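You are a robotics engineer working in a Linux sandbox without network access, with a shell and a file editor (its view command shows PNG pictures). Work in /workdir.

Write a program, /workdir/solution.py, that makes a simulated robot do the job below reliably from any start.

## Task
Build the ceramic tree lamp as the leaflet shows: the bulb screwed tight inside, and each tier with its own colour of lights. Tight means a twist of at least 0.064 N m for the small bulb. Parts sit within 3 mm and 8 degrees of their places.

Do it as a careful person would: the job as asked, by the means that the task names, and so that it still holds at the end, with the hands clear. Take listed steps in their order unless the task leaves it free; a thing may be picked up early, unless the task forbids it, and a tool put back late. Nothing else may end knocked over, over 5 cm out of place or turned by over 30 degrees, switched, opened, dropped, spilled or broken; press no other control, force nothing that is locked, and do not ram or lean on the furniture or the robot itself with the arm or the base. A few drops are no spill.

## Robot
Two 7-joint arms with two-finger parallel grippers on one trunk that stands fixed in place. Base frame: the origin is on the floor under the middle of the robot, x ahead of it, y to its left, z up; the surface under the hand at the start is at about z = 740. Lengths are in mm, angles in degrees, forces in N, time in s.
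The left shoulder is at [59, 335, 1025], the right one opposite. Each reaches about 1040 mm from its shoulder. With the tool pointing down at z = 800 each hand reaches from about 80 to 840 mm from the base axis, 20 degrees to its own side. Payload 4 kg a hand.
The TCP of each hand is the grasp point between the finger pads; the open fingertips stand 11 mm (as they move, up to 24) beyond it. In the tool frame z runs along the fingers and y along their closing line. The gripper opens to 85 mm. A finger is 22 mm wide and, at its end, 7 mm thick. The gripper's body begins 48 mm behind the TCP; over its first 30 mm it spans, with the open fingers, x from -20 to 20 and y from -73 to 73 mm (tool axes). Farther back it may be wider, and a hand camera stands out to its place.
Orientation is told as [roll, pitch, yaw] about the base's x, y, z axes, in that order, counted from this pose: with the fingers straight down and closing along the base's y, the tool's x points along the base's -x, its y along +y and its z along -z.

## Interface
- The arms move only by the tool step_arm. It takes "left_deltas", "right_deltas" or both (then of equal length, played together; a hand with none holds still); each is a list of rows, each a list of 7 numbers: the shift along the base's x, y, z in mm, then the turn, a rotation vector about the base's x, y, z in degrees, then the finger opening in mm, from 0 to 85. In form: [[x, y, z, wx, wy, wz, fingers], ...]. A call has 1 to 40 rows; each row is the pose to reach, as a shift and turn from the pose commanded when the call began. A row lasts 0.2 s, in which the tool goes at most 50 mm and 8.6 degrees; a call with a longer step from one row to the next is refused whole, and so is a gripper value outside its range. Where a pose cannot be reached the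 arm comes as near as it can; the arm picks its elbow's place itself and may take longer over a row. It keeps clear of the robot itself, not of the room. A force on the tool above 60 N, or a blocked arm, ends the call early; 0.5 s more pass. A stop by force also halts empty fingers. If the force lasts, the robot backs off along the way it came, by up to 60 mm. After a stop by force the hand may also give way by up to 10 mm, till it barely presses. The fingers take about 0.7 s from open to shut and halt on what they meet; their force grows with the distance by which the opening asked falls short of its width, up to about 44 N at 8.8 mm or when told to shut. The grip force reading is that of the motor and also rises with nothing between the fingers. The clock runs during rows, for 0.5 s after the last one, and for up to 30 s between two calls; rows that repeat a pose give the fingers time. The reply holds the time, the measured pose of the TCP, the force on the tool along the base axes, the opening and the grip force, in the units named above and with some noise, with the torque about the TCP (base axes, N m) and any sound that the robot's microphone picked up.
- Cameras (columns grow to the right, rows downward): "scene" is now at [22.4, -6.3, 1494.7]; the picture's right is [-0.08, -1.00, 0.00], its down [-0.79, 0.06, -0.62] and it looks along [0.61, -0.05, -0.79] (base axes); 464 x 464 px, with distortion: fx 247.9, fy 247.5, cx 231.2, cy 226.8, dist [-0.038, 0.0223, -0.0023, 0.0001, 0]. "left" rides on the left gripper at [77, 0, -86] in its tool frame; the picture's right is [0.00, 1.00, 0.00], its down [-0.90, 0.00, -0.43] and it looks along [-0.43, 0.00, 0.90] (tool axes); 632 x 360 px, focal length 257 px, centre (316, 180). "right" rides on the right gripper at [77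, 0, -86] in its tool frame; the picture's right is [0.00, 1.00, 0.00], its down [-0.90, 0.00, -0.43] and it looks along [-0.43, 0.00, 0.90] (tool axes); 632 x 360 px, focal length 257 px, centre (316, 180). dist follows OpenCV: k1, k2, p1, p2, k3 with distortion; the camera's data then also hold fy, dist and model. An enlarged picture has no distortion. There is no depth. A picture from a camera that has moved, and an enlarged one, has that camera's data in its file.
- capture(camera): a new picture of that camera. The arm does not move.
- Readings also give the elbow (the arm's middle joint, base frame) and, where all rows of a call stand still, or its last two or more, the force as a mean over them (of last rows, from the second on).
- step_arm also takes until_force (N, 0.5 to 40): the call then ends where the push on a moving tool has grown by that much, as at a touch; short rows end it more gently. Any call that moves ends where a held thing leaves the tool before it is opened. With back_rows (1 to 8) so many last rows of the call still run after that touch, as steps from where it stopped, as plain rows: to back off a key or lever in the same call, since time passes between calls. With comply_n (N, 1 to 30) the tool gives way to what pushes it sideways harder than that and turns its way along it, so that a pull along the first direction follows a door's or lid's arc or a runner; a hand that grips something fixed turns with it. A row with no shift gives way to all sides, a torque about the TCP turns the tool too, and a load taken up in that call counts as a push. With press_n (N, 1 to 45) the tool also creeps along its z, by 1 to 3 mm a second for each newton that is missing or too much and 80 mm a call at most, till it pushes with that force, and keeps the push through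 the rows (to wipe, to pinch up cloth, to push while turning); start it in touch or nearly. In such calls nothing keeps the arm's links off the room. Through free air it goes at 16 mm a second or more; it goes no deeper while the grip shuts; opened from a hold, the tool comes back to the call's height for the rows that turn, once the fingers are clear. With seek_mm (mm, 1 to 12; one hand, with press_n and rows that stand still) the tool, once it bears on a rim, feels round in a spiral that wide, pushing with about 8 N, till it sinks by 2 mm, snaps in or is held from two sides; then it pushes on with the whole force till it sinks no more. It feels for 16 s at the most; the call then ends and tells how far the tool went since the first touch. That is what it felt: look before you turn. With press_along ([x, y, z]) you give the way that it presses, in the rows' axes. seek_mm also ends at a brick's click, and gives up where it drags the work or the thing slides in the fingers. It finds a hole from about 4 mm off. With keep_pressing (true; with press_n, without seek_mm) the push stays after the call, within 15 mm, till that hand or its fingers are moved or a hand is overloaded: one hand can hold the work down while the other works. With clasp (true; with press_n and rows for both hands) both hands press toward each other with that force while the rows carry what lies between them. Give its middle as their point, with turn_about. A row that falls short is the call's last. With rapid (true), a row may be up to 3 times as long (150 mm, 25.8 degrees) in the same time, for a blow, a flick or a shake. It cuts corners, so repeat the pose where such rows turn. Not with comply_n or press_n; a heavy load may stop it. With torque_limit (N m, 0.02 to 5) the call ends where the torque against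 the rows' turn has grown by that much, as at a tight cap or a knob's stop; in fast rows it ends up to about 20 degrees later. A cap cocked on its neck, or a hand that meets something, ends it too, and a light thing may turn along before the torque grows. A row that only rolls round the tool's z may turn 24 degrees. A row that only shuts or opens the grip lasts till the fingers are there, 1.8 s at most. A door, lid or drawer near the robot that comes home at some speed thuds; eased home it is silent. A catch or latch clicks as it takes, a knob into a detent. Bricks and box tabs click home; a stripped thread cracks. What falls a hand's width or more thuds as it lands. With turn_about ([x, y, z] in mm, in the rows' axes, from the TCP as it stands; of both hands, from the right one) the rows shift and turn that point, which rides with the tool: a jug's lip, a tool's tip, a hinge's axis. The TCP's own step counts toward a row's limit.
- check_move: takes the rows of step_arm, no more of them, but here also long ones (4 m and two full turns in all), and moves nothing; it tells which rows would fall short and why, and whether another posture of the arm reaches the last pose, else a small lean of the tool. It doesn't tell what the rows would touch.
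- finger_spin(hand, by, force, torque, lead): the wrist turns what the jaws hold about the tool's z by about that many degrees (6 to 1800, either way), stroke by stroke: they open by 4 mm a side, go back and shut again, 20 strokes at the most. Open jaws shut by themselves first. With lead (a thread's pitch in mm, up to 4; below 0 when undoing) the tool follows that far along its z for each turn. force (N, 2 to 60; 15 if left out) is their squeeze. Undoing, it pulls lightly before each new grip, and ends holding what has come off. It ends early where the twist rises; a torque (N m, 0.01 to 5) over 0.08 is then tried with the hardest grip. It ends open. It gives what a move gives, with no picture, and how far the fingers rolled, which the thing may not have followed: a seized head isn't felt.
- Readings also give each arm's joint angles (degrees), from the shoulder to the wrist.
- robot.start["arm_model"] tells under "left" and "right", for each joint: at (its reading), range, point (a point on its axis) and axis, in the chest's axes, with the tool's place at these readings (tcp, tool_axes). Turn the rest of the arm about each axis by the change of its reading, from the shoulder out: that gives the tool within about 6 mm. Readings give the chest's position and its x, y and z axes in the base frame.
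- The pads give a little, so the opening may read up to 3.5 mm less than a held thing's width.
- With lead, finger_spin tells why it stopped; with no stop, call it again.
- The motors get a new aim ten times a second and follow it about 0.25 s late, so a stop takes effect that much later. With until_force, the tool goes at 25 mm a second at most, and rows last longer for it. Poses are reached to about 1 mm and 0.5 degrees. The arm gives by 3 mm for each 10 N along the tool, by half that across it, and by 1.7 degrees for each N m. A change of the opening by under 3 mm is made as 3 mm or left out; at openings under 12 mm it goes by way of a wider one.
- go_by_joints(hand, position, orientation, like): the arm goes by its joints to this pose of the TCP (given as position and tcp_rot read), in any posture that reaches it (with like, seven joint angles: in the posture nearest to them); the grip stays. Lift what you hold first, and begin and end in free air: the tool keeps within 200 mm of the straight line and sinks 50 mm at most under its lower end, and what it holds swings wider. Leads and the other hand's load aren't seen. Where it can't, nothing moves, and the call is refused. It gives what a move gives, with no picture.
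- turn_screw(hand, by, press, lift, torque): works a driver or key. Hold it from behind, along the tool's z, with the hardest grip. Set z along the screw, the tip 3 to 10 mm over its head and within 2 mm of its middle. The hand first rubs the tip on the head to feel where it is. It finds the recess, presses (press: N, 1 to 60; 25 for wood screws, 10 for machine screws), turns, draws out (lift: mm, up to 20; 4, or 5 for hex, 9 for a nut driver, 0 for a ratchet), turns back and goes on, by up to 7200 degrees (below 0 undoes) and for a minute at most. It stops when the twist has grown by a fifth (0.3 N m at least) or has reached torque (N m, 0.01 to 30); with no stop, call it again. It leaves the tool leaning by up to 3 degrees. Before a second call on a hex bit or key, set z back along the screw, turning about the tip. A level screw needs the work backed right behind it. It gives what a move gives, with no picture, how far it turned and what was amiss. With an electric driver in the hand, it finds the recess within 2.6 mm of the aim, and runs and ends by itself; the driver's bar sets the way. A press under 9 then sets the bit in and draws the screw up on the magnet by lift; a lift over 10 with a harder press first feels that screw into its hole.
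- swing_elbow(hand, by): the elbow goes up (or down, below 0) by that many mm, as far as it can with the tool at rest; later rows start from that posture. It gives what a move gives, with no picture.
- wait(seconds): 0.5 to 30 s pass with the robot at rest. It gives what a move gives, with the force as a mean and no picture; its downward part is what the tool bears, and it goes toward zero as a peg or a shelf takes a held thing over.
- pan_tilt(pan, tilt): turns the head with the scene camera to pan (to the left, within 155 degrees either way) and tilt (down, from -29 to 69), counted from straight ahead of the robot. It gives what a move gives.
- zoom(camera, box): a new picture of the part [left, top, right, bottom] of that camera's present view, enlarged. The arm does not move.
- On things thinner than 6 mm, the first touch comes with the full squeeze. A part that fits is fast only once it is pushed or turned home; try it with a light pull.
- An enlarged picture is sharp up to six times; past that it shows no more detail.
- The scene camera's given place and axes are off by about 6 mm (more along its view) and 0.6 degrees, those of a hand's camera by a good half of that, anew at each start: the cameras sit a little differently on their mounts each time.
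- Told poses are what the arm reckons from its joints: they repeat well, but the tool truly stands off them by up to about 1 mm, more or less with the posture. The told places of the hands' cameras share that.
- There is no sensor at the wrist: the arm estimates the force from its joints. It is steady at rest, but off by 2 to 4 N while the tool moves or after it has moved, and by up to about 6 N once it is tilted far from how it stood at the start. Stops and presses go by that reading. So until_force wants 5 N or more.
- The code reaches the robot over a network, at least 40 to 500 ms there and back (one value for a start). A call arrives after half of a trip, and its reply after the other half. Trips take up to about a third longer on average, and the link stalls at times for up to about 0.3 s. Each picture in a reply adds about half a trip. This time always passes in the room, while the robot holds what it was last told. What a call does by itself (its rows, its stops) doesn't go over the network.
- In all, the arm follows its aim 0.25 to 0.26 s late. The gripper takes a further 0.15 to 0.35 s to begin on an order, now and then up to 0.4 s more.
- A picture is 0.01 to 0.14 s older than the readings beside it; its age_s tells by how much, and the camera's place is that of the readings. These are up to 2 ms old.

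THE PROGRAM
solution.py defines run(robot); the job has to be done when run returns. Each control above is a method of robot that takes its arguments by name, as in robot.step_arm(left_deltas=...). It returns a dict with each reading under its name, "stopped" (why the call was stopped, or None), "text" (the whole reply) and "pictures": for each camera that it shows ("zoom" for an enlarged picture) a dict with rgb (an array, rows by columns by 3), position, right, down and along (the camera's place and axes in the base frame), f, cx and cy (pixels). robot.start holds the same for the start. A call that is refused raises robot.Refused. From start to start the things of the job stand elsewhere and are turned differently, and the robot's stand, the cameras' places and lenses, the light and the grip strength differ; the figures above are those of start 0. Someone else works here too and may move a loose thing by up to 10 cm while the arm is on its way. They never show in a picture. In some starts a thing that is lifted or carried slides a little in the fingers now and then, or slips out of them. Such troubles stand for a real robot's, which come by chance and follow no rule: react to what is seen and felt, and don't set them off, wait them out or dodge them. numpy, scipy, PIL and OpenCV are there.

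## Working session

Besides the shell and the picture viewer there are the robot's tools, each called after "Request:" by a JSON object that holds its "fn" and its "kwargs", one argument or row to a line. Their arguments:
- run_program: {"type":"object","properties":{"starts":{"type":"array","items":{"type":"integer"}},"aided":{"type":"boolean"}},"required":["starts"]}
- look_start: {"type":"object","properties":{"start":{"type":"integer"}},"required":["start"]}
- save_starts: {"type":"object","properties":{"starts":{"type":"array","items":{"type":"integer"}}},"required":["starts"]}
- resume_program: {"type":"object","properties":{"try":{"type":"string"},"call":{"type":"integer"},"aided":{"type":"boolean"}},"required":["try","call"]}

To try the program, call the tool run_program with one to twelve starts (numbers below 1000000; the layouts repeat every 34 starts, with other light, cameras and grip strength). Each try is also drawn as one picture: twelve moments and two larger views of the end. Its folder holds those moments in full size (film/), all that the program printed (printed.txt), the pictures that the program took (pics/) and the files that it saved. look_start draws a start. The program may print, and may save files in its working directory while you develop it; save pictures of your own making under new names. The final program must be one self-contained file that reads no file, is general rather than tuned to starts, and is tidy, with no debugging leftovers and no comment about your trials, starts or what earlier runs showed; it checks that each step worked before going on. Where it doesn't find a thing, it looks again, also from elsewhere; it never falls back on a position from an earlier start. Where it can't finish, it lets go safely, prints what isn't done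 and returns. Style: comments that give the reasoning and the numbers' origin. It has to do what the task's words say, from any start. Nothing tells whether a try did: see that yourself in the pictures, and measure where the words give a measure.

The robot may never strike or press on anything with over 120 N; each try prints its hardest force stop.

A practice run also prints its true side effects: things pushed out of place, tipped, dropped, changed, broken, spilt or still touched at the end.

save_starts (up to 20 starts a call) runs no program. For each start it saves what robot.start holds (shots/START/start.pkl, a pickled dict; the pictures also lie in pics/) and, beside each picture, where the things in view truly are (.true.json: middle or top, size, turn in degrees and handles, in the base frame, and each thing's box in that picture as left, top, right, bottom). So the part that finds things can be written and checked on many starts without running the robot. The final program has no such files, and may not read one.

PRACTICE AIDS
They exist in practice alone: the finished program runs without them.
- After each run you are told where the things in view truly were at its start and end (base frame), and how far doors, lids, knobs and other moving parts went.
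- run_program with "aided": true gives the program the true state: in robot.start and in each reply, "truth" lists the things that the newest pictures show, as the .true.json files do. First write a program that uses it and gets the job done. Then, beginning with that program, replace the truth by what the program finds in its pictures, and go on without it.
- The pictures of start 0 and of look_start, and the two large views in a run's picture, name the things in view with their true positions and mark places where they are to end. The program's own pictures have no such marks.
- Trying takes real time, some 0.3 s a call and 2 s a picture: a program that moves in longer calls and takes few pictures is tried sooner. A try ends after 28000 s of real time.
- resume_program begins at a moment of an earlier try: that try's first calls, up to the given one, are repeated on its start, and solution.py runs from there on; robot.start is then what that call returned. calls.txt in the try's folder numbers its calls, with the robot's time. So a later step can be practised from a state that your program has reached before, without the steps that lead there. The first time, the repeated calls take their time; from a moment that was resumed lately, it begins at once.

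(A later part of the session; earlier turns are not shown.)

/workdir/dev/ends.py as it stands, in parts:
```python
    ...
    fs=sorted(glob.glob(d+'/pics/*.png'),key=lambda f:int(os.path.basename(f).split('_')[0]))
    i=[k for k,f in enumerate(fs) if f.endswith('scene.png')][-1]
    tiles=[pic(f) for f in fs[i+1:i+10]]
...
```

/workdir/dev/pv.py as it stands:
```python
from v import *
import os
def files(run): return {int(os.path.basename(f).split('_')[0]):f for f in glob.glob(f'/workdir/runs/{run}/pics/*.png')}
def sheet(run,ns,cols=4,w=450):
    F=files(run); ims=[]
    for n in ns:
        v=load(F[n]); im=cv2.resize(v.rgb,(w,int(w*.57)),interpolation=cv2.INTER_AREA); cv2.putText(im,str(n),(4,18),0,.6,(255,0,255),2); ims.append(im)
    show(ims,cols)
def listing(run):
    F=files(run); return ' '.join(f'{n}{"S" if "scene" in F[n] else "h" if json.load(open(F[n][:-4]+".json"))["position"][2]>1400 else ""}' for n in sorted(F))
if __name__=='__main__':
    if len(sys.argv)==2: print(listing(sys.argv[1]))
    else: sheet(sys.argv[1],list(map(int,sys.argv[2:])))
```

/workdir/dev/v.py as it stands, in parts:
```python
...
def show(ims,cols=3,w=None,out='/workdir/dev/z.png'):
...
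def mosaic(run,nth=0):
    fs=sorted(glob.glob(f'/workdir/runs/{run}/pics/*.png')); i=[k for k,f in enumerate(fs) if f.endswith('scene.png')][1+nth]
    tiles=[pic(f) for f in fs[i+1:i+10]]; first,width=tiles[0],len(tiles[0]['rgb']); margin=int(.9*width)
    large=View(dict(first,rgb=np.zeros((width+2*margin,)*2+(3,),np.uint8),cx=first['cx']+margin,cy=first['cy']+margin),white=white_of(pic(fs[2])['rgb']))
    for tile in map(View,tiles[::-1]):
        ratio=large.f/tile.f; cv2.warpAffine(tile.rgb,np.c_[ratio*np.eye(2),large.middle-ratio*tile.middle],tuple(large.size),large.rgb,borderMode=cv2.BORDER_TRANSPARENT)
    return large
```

View /workdir/dev/z.png

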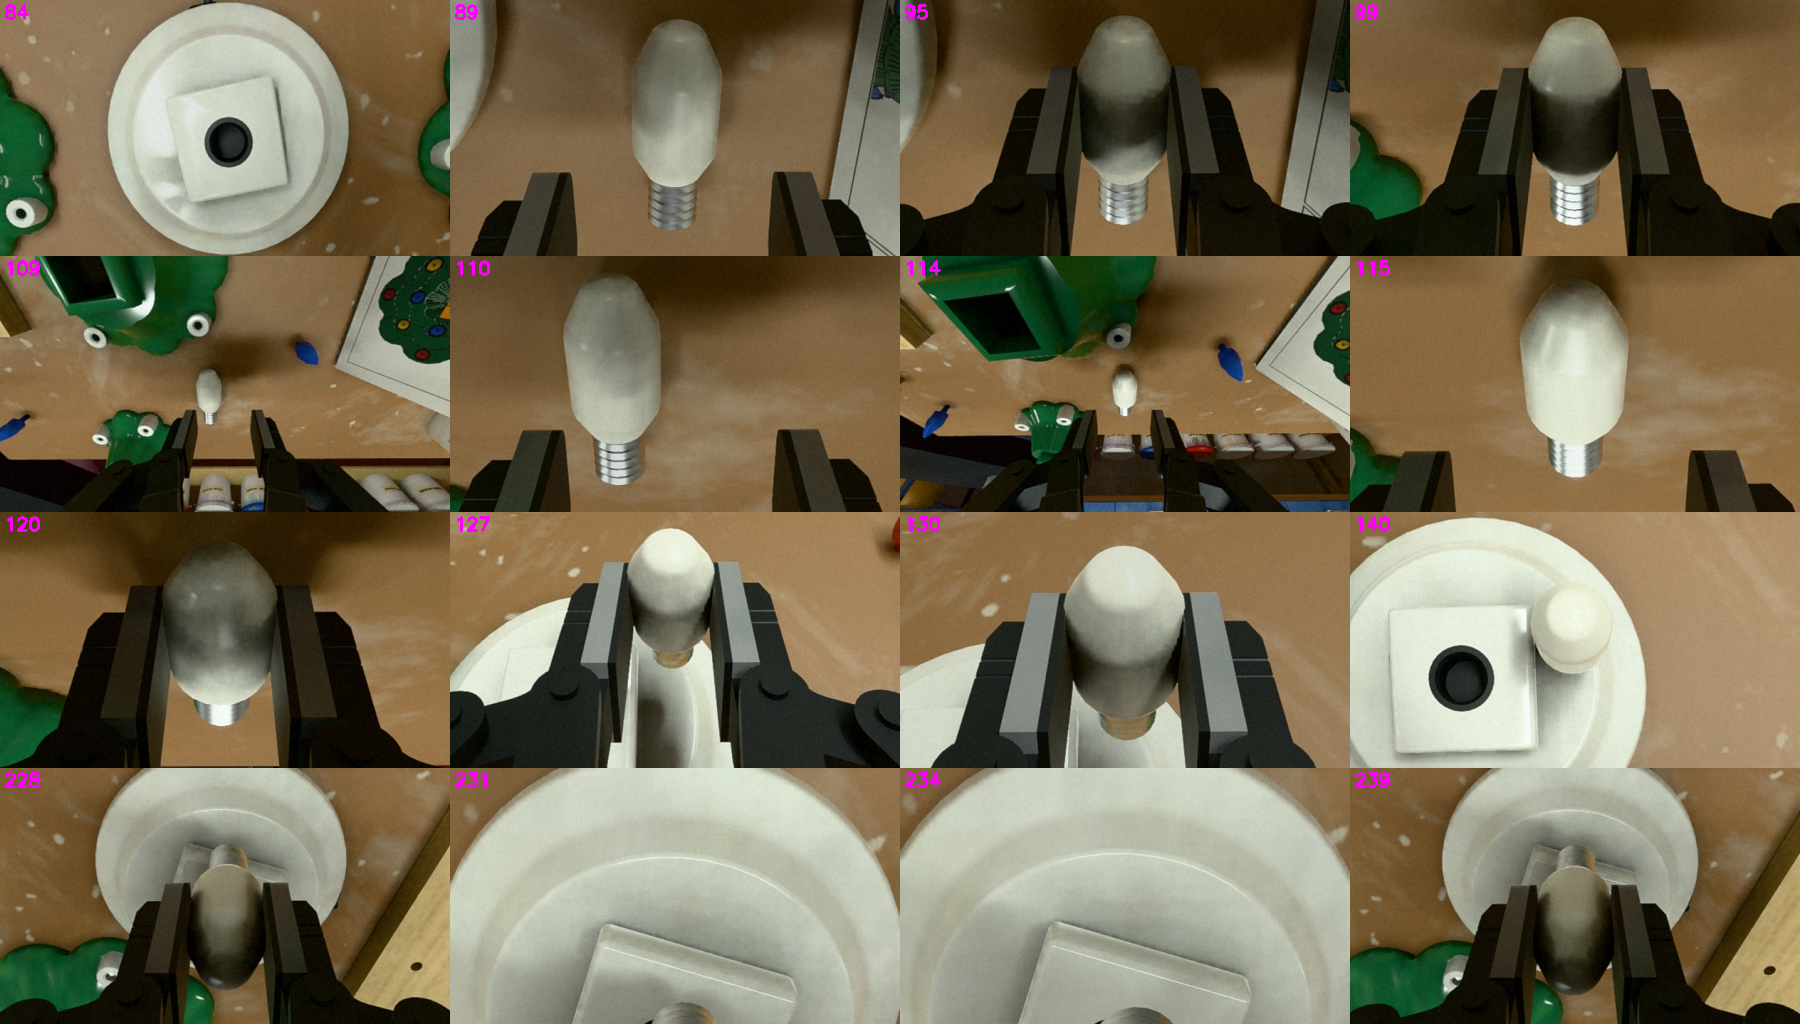

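```bash
cd /workdir/dev; python3 - <<'EOF'
from pv import *
ims=[]
for s in (458,461,463,464,465,466,467):
    run=f'047_start{s}'; F=files(run); ns=sorted(F); sc=[n for n in ns if 'scene' in F[n] and n>0]
    full=[n for n in sc if all(n+k in F for k in range(1,10))]
    fs=sorted(glob.glob(f'/workdir/runs/{run}/pics/*.png')); idx=[int(os.path.basename(f).split('_')[0]) for f in fs if f.endswith('scene.png')][1:]
    a=mosaic(run,0); b=mosaic(run,idx.index(full[1])); print(s,full)
    m=cv2.addWeighted(a.rgb,.5,cv2.resize(b.rgb,a.rgb.shape[1::-1]),.5,0); h=len(m); m=m[int(h*.15):int(h*.85)]
    cv2.putText(m,str(s),(30,90),0,3,(255,0,255),6); ims.append(m)
show(ims,3,640)
EOF
```

```text
458 [16, 392, 591]
461 [14, 116, 517, 556, 656]
463 [14, 370, 543]
464 [16, 260, 572]
465 [14, 352, 548]
466 [13, 88, 566, 630, 640, 666, 758, 806, 872]
467 [14, 328, 526]
```

View /workdir/dev/z.png

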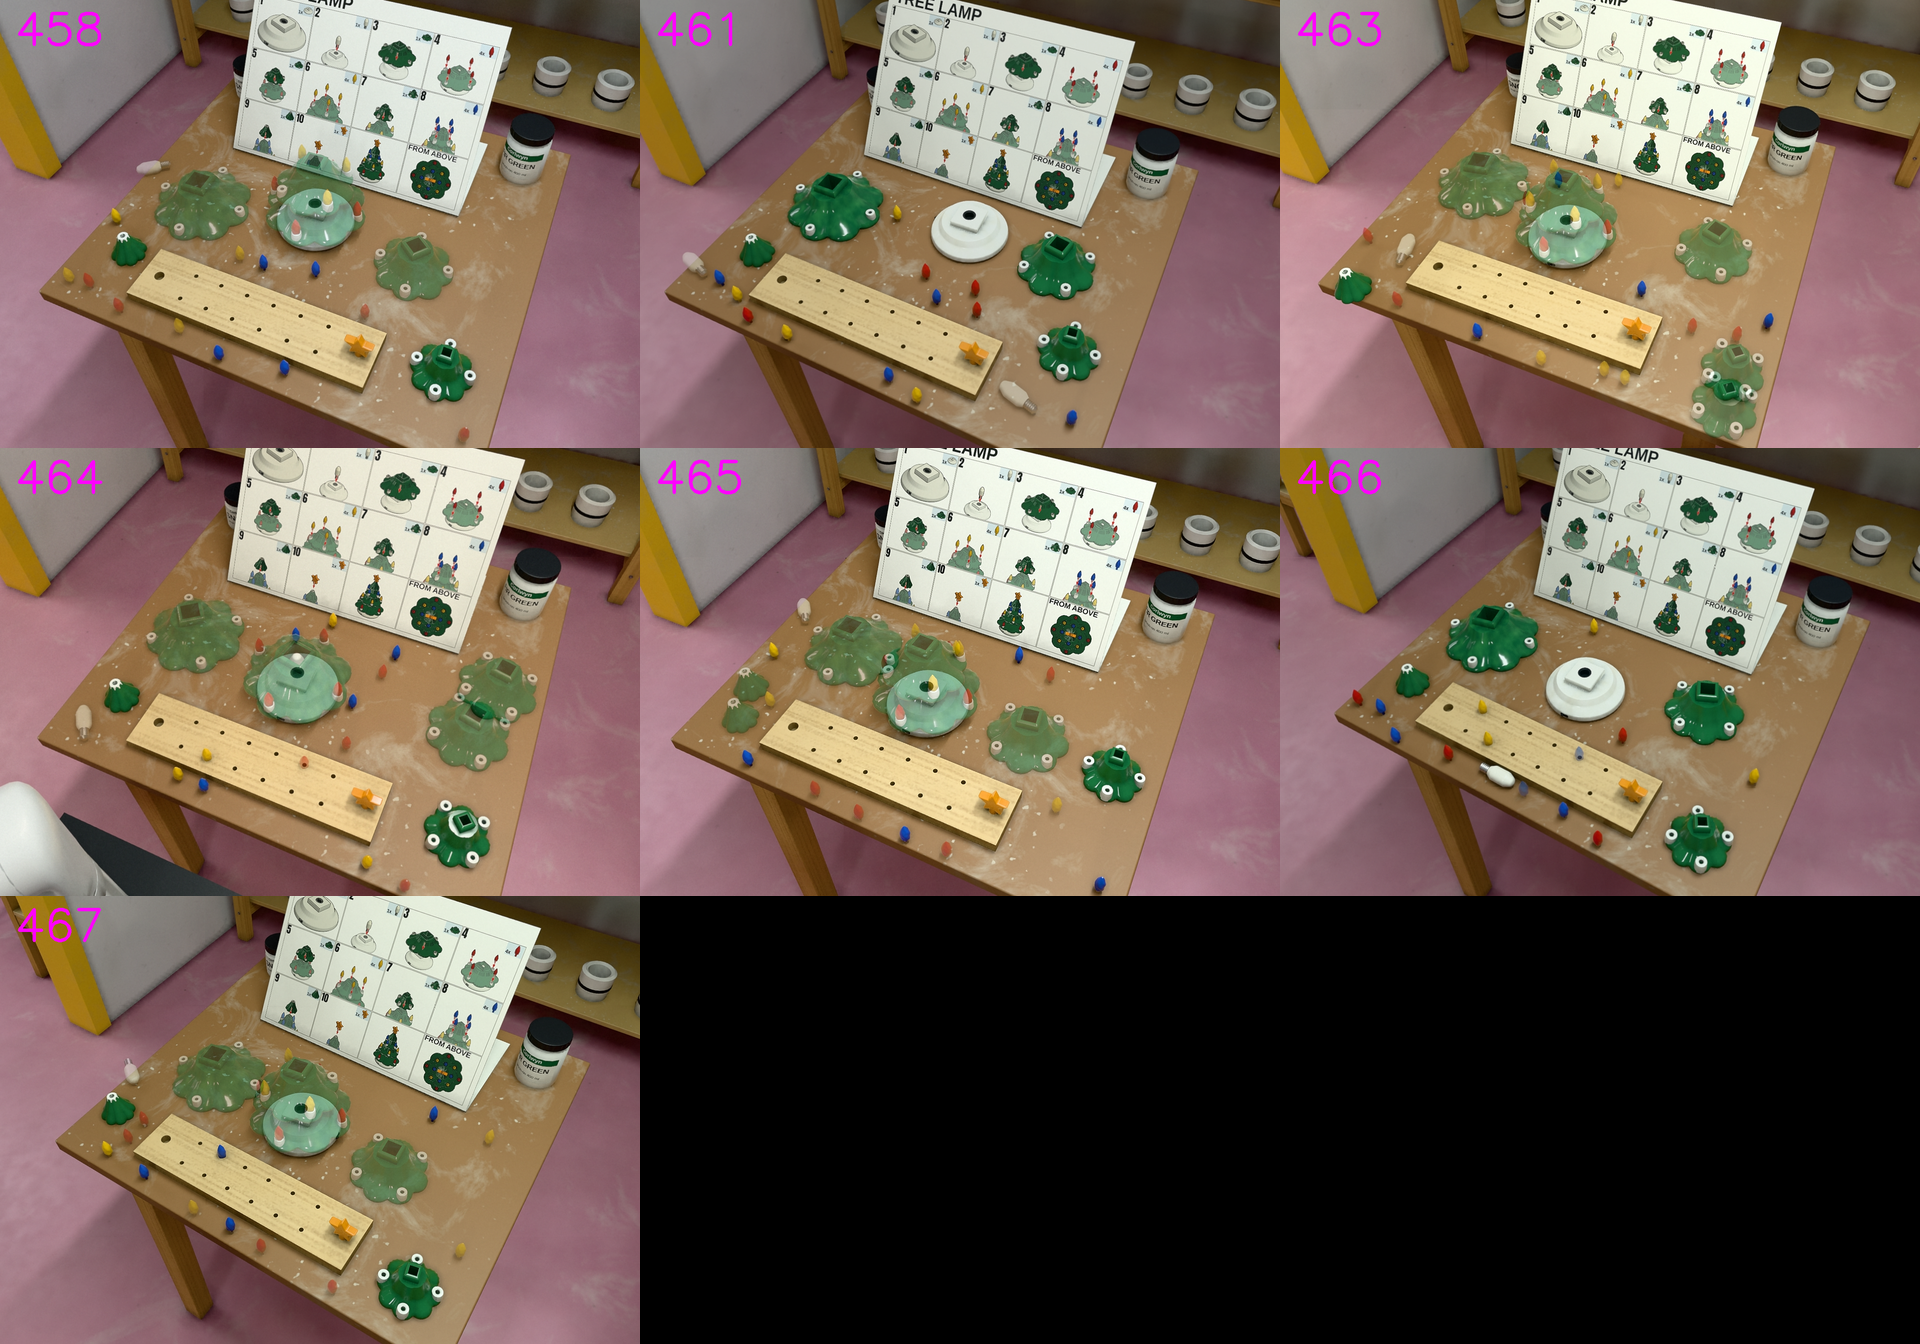

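```bash
cd /workdir; wc -l dev/src/* solution.py; cat dev/src/k_build.py
```

```text
   123 dev/src/a_head.py
   268 dev/src/b_view.py
   223 dev/src/c_arm.py
   126 dev/src/d_parts.py
   298 dev/src/e_find.py
   111 dev/src/f_room.py
   274 dev/src/g_bench.py
   154 dev/src/h_plan.py
   166 dev/src/i_hands.py
   225 dev/src/j_put.py
   348 dev/src/k_build.py
  2274 solution.py
  4590 total


# ---------------------------------------------------------------- building the lamp

class Builder(Setter):
    def __init__(self, robot):
        super().__init__(robot)
        self.measured = False               # whether a hand has measured the lamp where it stands now
        self.switch = None                  # the way that the switch faces, counted from the base's x axis
        self.screwed = 0.0                  # how far the bulb has been turned
        self.tight = False

    def part(self, kind):
        return next(thing for thing in self.tree if thing.kind == kind)

    def steps_left(self):
        """The parts that are not on the lamp yet, in the leaflet's order."""
        kinds = ['base', 'bulb', *(kind for tier, colour in zip(TIERS, self.colours or LIGHTS)
                                   for kind in (tier, *[colour] * 4)), 'tip', 'star']
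        for thing in self.tree:
            kinds.remove(thing.kind)
        return kinds

    def seat_for(self, kind):
        base = self.part('base').pose
        if kind == 'bulb':                  # it stands 9 deep in the socket before its thread bites
            return Seat(upright_at([base(37 * UP)]), mouth=(9.0, SOCKET))
        if kind == 'star':                  # on the leaflet it faces the way that the switch does
            return Seat(upright_at([self.part('tip').pose((42 - STEM) * UP)], base.yaw + self.switch + 90, 2),
                        mouth=(STEM, CAP_HOLE))
        if kind in LIGHTS:
            tier = self.part(TIERS[self.colours.index(kind)])
            places = [place for place in tier.pose(tier.shape.sockets - STEM * UP)
                      if all(norm(place - thing.pose.p) > 10 for thing in self.tree)]
            return Seat(upright_at(places), mouth=(STEM - CHAMFER, HOLE))
        stack = ('base', *TIERS, 'tip')
        below = self.part(stack[stack.index(kind) - 1])
        # Each collar has 2 degrees of play, which is not to add up.  The large tier comes down over the bulb.
        yaw = below.pose.yaw + np.clip(wrap(base.yaw - below.pose.yaw, 90), -1, 1)
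        return Seat(upright_at([below.pose(below.shape.shoulder * UP)], yaw, 4), 68.0 if kind == 'large' else 26.0)

    # ---- the base and the bulb

    def move_base(self, pose):
        base, *bulb = self.tree
        base.pose = pose
        for thing in bulb:
            thing.pose = standing((*pose.p[:2], thing.pose.p[2]))

    def measure_base(self):
        """The base stays where it stands.  It may turn along as the bulb gets tight, so its switch is looked for after that."""
        if not self.tree:
            self.tree.append(self.at_hand('base')[0])
            self.loose.remove(self.tree[0])
        base = self.part('base')
        arm = self.nearest_arm(base.pose(90 * UP))
        view = self.look_at(arm, base.pose(circle(23, 46, 4)), base.skin)
        pose = fit_base(view, base.pose, 25)
        rec('base', arm, view, self, self.tree, pose and pose.p, pose and pose.yaw)  #D
        if pose is None:
            raise Trouble('the base is not where it was')
        self.move_base(pose)
        if self.tight:
            self.switch = self.find_switch(arm, base)
            say('switch', wrap(self.tree[0].pose.yaw + self.switch))  #D
        self.measured = True

    def follow_base(self, view):
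        """Till the first tier is on, the base may be moved like any loose thing."""
        built, self.tree = self.tree, []
        found = self.strangers(view, 'white', ['base'])
        self.tree = built
        if found and norm(found[0].pose.p - built[0].pose.p) > 4:
            self.move_base(found[0].pose)
            self.measured = False

    def find_switch(self, arm, base):
        """The switch is in line with one side of the boss.  The head sees the near sides, a hand the others."""
        def look(view):
            for way in list(unknown):
                side = standing(base.pose.p, base.pose.yaw + way)
                if in_sight(view.camera.p, side((62, 0, 10)), self.obstacles(base)):
                    seen = shows_switch(view, side)
                    if seen is not None:
                        unknown[:] = [way] if seen else [other for other in unknown if other != way]
                    if seen:
                        return

        unknown = [0, 90, 180, 270]
        look(self.head_look(base.surroundings))
        for skip, way in itertools.product((0, 1), list(unknown)):
            if len(unknown) > 1 and way in unknown:
                side = standing(base.pose.p, base.pose.yaw + way)
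                with contextlib.suppress(NoWay):
                    look(self.look_at(arm, side([(135, 0, 10)]), side(circle(30, 10, x=62)), skip=skip))
        if len({way % 180 for way in unknown}) != 1:
            raise Trouble('the switch on the base is not in sight')
        return unknown[0]

    def screw_tight(self):
        """Turns the bulb till the twist rises to 0.1 N m twice running: that is well over the 0.064 asked
        for, and under the 0.15 that the base's friction on the table holds.  The thread has a pitch
        of 2.7 and is about 880 degrees long.  Its end is met in short strokes, as a stop takes effect
        late; a bulb that jams much sooner is cocked, and is set anew."""
        bulb = self.part('bulb')
        place = bulb.pose((29 + fingertips(bulb.shape.width)) * UP)
        arm = self.nearest_arm(place)
        if arm.white is None:
            self.calibrate(arm)
        arm.grip = bulb.shape.width + 20
        grasp = tool_pose(place, arm.outward(place))
        self.travel(arm, grasp.shifted(STANDOFF * UP))
        if arm.step(arm.line(grasp, 4), until_force=10):
            arm.back_off()
            raise Trouble('the fingers met something on their way to the bulb')
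        arm.fingers(0.0)
        if abs(arm.opening - bulb.shape.width) > 4:
            arm.fingers(bulb.shape.width + 20)
            arm.back_off()
            self.tree.remove(bulb)
            raise Trouble('the bulb is not in its socket')
        stops = 0
        while stops < 2 and self.screwed < 1500:
            by = float(np.clip(820 - self.screwed, 12, 360)) if not stops else 12
            reply = self.link.call('finger_spin', hand=arm.side, by=by, force=15, torque=0.1, lead=2.7)
            say('  spin', arm.pose.p, arm.pose.yaw, reply['fingers rolled'], reply['stopped'])  #D
            stops = stops + 1 if 'twist' in (reply['stopped'] or '') else 0
            self.screwed += max(10, abs(reply['fingers rolled']))
        if stops < 2 or self.screwed < 650:
            self.unscrew(arm)
            raise Stuck('the bulb does not run true in its thread')
        self.tight, self.measured = True, False
        bulb.pose = bulb.pose.shifted(-7 * UP)
        arm.aim = arm.pose
        arm.fingers(bulb.shape.width + 20)
        arm.back_off()
        arm.unwind(0)

    def unscrew(self, arm):
        """Ends with the bulb in the fingers, over its socket."""
        bulb = self.part('bulb')
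        self.link.call('finger_spin', hand=arm.side, by=-min(self.screwed, 1000) - 180, force=15, lead=-2.7)
        say('  unscrew', txt(self))  #D
        self.screwed, arm.aim = 0.0, arm.pose
        arm.fingers(0.0)
        self.tree.remove(bulb)
        arm.load = Thing('bulb', arm.pose.inverse() * standing(arm.pose.p - (29 + fingertips(bulb.shape.width)) * UP))
        arm.step(arm.line(arm.aim.shifted(20 * UP), 2), until_force=5)

    # ---- the other parts

    def measure_lamp(self):
        """The lamp may have been nudged.  The lights and the empty sockets of its top tier show how far."""
        self.measured = True
        tier = [thing for thing in self.tree if thing.kind in TIERS][-1]
        lights = [thing for thing in self.tree if thing.kind == self.colours[TIERS.index(tier.kind)]]
        places, depth, pairs = tier.pose(tier.shape.sockets - STEM * UP), (STEM - CHAMFER) * UP, []
        tops = places + SHAPES['red'].height * UP
        try:
            view = self.look_at(self.nearest_arm(tier.pose(90 * UP)), tops, np.vstack([tier.surroundings, tops]))
        except NoWay:
            return
        for light in lights:
            fitted, overlap = fit_on_level(view, self.mask_for(view, light.kind, light), light)
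            if overlap > 0.7:
                pairs.append((min(places, key=lambda place: norm(place - fitted.pose.p)), fitted.pose.p))
        for place in places:
            empty = all(norm(light.pose.p - place) > 15 for light in lights)
            if empty and (hole := find_hole(view, standing(place + depth), HOLE, 12)) is not None:
                pairs.append((place, hole - depth))
        rec('lamp', self.busy, view, self, self.tree, [b - a for a, b in pairs])  #D
        if len(pairs) >= 3:
            before, now = np.array(pairs).transpose(1, 0, 2)
            move = level_move(before, now)
            if np.abs(move(before) - now).max() < 1.2 < np.abs(move(before) - before).max():    # more than the lights' play
                say('nudged', move(tier.pose.p) - tier.pose.p, move.yaw)  #D
                for thing in self.tree:
                    thing.pose = move * thing.pose
                for light in lights:
                    light.pose = standing(min(move(places), key=lambda place: norm(place - light.pose.p)))

    def add(self, kind):
        """Fetches a part, unless it is in a hand already, sets it on the lamp and checks it there."""
        seat = self.seat_for(kind)
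        arm = self.busy if self.busy and self.busy.load else self.fetch(kind, seat)
        goal = self.aim(arm, seat)
        (self.stir_home if kind in LIGHTS else self.feel_home)(arm, goal)
        self.tree.append(Thing(self.let_go(arm).kind, goal))
        if kind in LIGHTS and all(norm(goal.p - pose.p) > 2.5 for pose in seat.poses):      # its hole was off its place
            self.measured = False
        arm.back_off()
        self.check(arm, self.tree[-1])

    def check(self, arm, thing):
        """Takes a part off the lamp's list again, and raises Trouble, unless it is seen in its place."""
        if thing.kind == 'bulb':            # it hides the socket; its turning will show more
            mouth = self.part('base').pose * Frame(46 * UP)
            view = self.look_at(arm, [thing.pose(59 * UP)], mouth(circle(40)))
            rec('socket', arm, view, self, [thing], find_hole(view, mouth, SOCKET, 4))  #D
            if find_hole(view, mouth, SOCKET, 4) is not None:
                self.tree.remove(thing)
                raise Trouble('the bulb is not in its socket')
        else:
            (self.check_ornament if thing.shape.holes is None else self.check_tier)(arm, thing)

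    def check_ornament(self, arm, thing):
        """Makes sure that a light or the star stands in its place, if need be from
        a second side.  One that stands on the rim of its hole counts as loose again."""
        def shows(view):
            fitted, overlap = fit_on_level(view, self.mask_for(view, thing.shape.colour, thing), thing)
            _, fit = fit_by_edges(view, thing, np.eye(3), NEARBY)
            covered = find_hole(view, standing(thing.pose(STEM * UP)), HOLE, 4) is None     # an empty socket has like edges
            rims.append(overlap > 0.6 and on_the_rim(view, fitted))
            rec('placed', arm, view, self, [Thing(thing.kind, rims[-1] or _)], overlap, fit, _.p - thing.pose.p, fitted.pose.p - thing.pose.p, bool(rims[-1]), covered)  #D
            return not rims[-1] and (overlap > 0.6 and norm(fitted.pose.p - thing.pose.p) < 3.5 or fit > 0.6 and covered)

        rims = []
        arm.rest()
        if not (shows(arm.look(thing.surroundings)) or shows(self.look_at(arm, [thing.middle], thing.surroundings, skip=1))):
            self.tree.remove(thing)
            if any(rims):
                self.loose.append(Thing(thing.kind, rims[0] or rims[1]))
            raise Trouble(f'the {thing} is not in its place')

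    def check_tier(self, arm, thing):
        """Measures a tier or the tip from above.  One that sits high or aslant counts as loose again."""
        view = self.look_at(arm, thing.pose(thing.shape.holes), thing.skin)
        pose, count = fit_by_holes([view], thing, np.eye(3), np.array([5.0, 5, 5, 3, 3, 5]))
        exact = fit_exactly(view, thing, 6)
        rec('seated', arm, view, self, [Thing(thing.kind, pose)], count, pose.p - thing.pose.p, pose.tilt, exact and exact.p - thing.pose.p, exact and wrap(exact.yaw - thing.pose.yaw, 90))  #D
        if exact is None or abs(pose.p[2] - thing.pose.p[2]) > 4 or pose.tilt > 4:
            self.tree.remove(thing)
            if count:
                self.loose.append(Thing(thing.kind, pose))
            raise Trouble(f'the {thing} does not sit in its place')
        thing.pose = standing(exact.p, exact.yaw if thing.kind in TIERS else thing.pose.yaw)

    def inspect(self):
        """A last look, for a light that has come out again."""
        view = self.overview()
        rec('end', None, view, self, [], [str(t) for t in self.tree if t.kind in LIGHTS and self.is_gone(view, t)])  #D
        self.tree = [thing for thing in self.tree if thing.kind not in LIGHTS or not self.is_gone(view, thing)]
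        if self.steps_left():
            raise Trouble('a light is missing from the lamp')

    # ---- the whole job

    def advance(self, tries):
        """Does what is due next, for which so many tries have failed."""
        if self.table is None:
            self.take_stock(aside=8 * tries * (-1) ** tries)
            say('ready', self.colours, [str(t) for t in self.loose if t.pose.tilt > 20], len(self.loose))  #D
        elif not self.measured:
            (self.measure_lamp if len(self.tree) > 2 else self.measure_base)()
        elif 'bulb' not in self.steps_left() and not self.tight:
            self.screw_tight()
        elif self.steps_left():
            self.add(self.steps_left()[0])
        if not self.steps_left():
            self.inspect()

    def follow_fall(self, arm):
        """A part that slips out over its seat may drop right into it, and a tier may come to lean on anything."""
        lost, arm.lost = arm.lost, None
        arm.rest(2)
        arm.step(arm.line(arm.aim.shifted(40 * UP), 10))
        pose = self.find_tier(arm, lost) if lost.kind in TIERS else lost.pose
        if pose is None:
            if norm((lost.pose.p - self.tree[0].pose.p)[:2]) < 250:
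                self.hazard = self.tree[0].pose(skin_of([lathe((0, 100), (lost.pose.p[2] + 75 - TABLE, 100))], 10))
            return
        goals = self.seat_for(lost.kind).poses if lost.kind == self.steps_left()[0] else []
        goal = min(goals, key=lambda goal: norm(goal.p - pose.p) + norm(goal.R - pose.R), default=None)
        if goal and norm((goal.p - pose.p)[:2]) < 6 and (lost.kind not in TIERS or pose.p[2] < goal.p[2] + 4):
            self.tree.append(Thing(lost.kind, goal))
            self.check(arm, self.tree[-1])
        elif lost.kind in TIERS:
            self.loose.append(Thing(lost.kind, standing((*pose.p[:2], TABLE), pose.yaw) if pose.p[2] < TABLE + 3 else pose))

    def recover(self, trouble, tries):
        """A part in the hand gets a second try as it is held; then it is set down.
        After that, and after any other surprise, the whole table is looked at anew."""
        arm = self.busy
        if arm and arm.lost:
            self.follow_fall(arm)
        if arm and arm.is_tangled():
            arm.unwind(max(thing.skin[:, 2].max() for thing in (self.tray, *self.tree)) + 130)
        if arm and arm.load:
            arm.rest()
            arm.check_grip()
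            if isinstance(trouble, Stuck) and arm.load.kind == 'tip':       # its square is hard to see
                arm.load.pose = arm.load.pose * standing((0, 0, 0), 45)
            if tries % 2 and not isinstance(trouble, NoWay):
                return
            self.put_away(arm)
        if self.table is not None and not (isinstance(trouble, NoWay) and tries % 2):
            view = self.overview()
            if self.tree and not (len(self.hazard) or any(thing.aslant for thing in self.loose)):
                if len(self.tree) > 2:
                    self.measured = False
                else:
                    self.follow_base(view)
            self.survey(view)

    def build(self):
        """Goes through the steps.  The tenth trouble in a row without getting further ends the job."""
        self.clear_the_view()
        trouble, tries, furthest = None, 0, 0
        while self.steps_left():
            try:
                if trouble:
                    self.recover(trouble, tries)
                checkpoint(self)  #D
                self.advance(tries)
                trouble = None
            except Trouble as new:
                trouble, tries = new, tries + 1
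                if tries == 10:
                    raise
                print(f'Trying again: {trouble}.')
                say('TROUBLE', self.busy and (self.busy.pose.p, self.busy.opening))  #D
            done = (self.table is not None) + len(self.tree) + self.tight
            if not trouble and done > furthest:
                furthest, tries, self.failures = done, 0, []

    def retire(self):
        """Sets down what is held and takes the hand away, as far as that can be done."""
        with contextlib.suppress(Trouble):
            if self.busy and self.busy.load:
                self.put_away(self.busy)
            self.park()


def run(robot):
    begin(robot)  #D
    if RESUME: Builder.__init__ = lambda s, r: None  #D
    builder = Builder(robot)
    if RESUME: builder = resumed(robot)  #D
    try:
        builder.build()
        print('The lamp is built.')
    except Trouble as trouble:
        builder.retire()
        left = [str(Thing(kind, None)) for kind in builder.steps_left()]
        print(f'Given up: {trouble}.  Not on the lamp: {", ".join(left)}.')
        if not builder.tight:
            print('The bulb is not tight.')
    finish(builder)  #D
```

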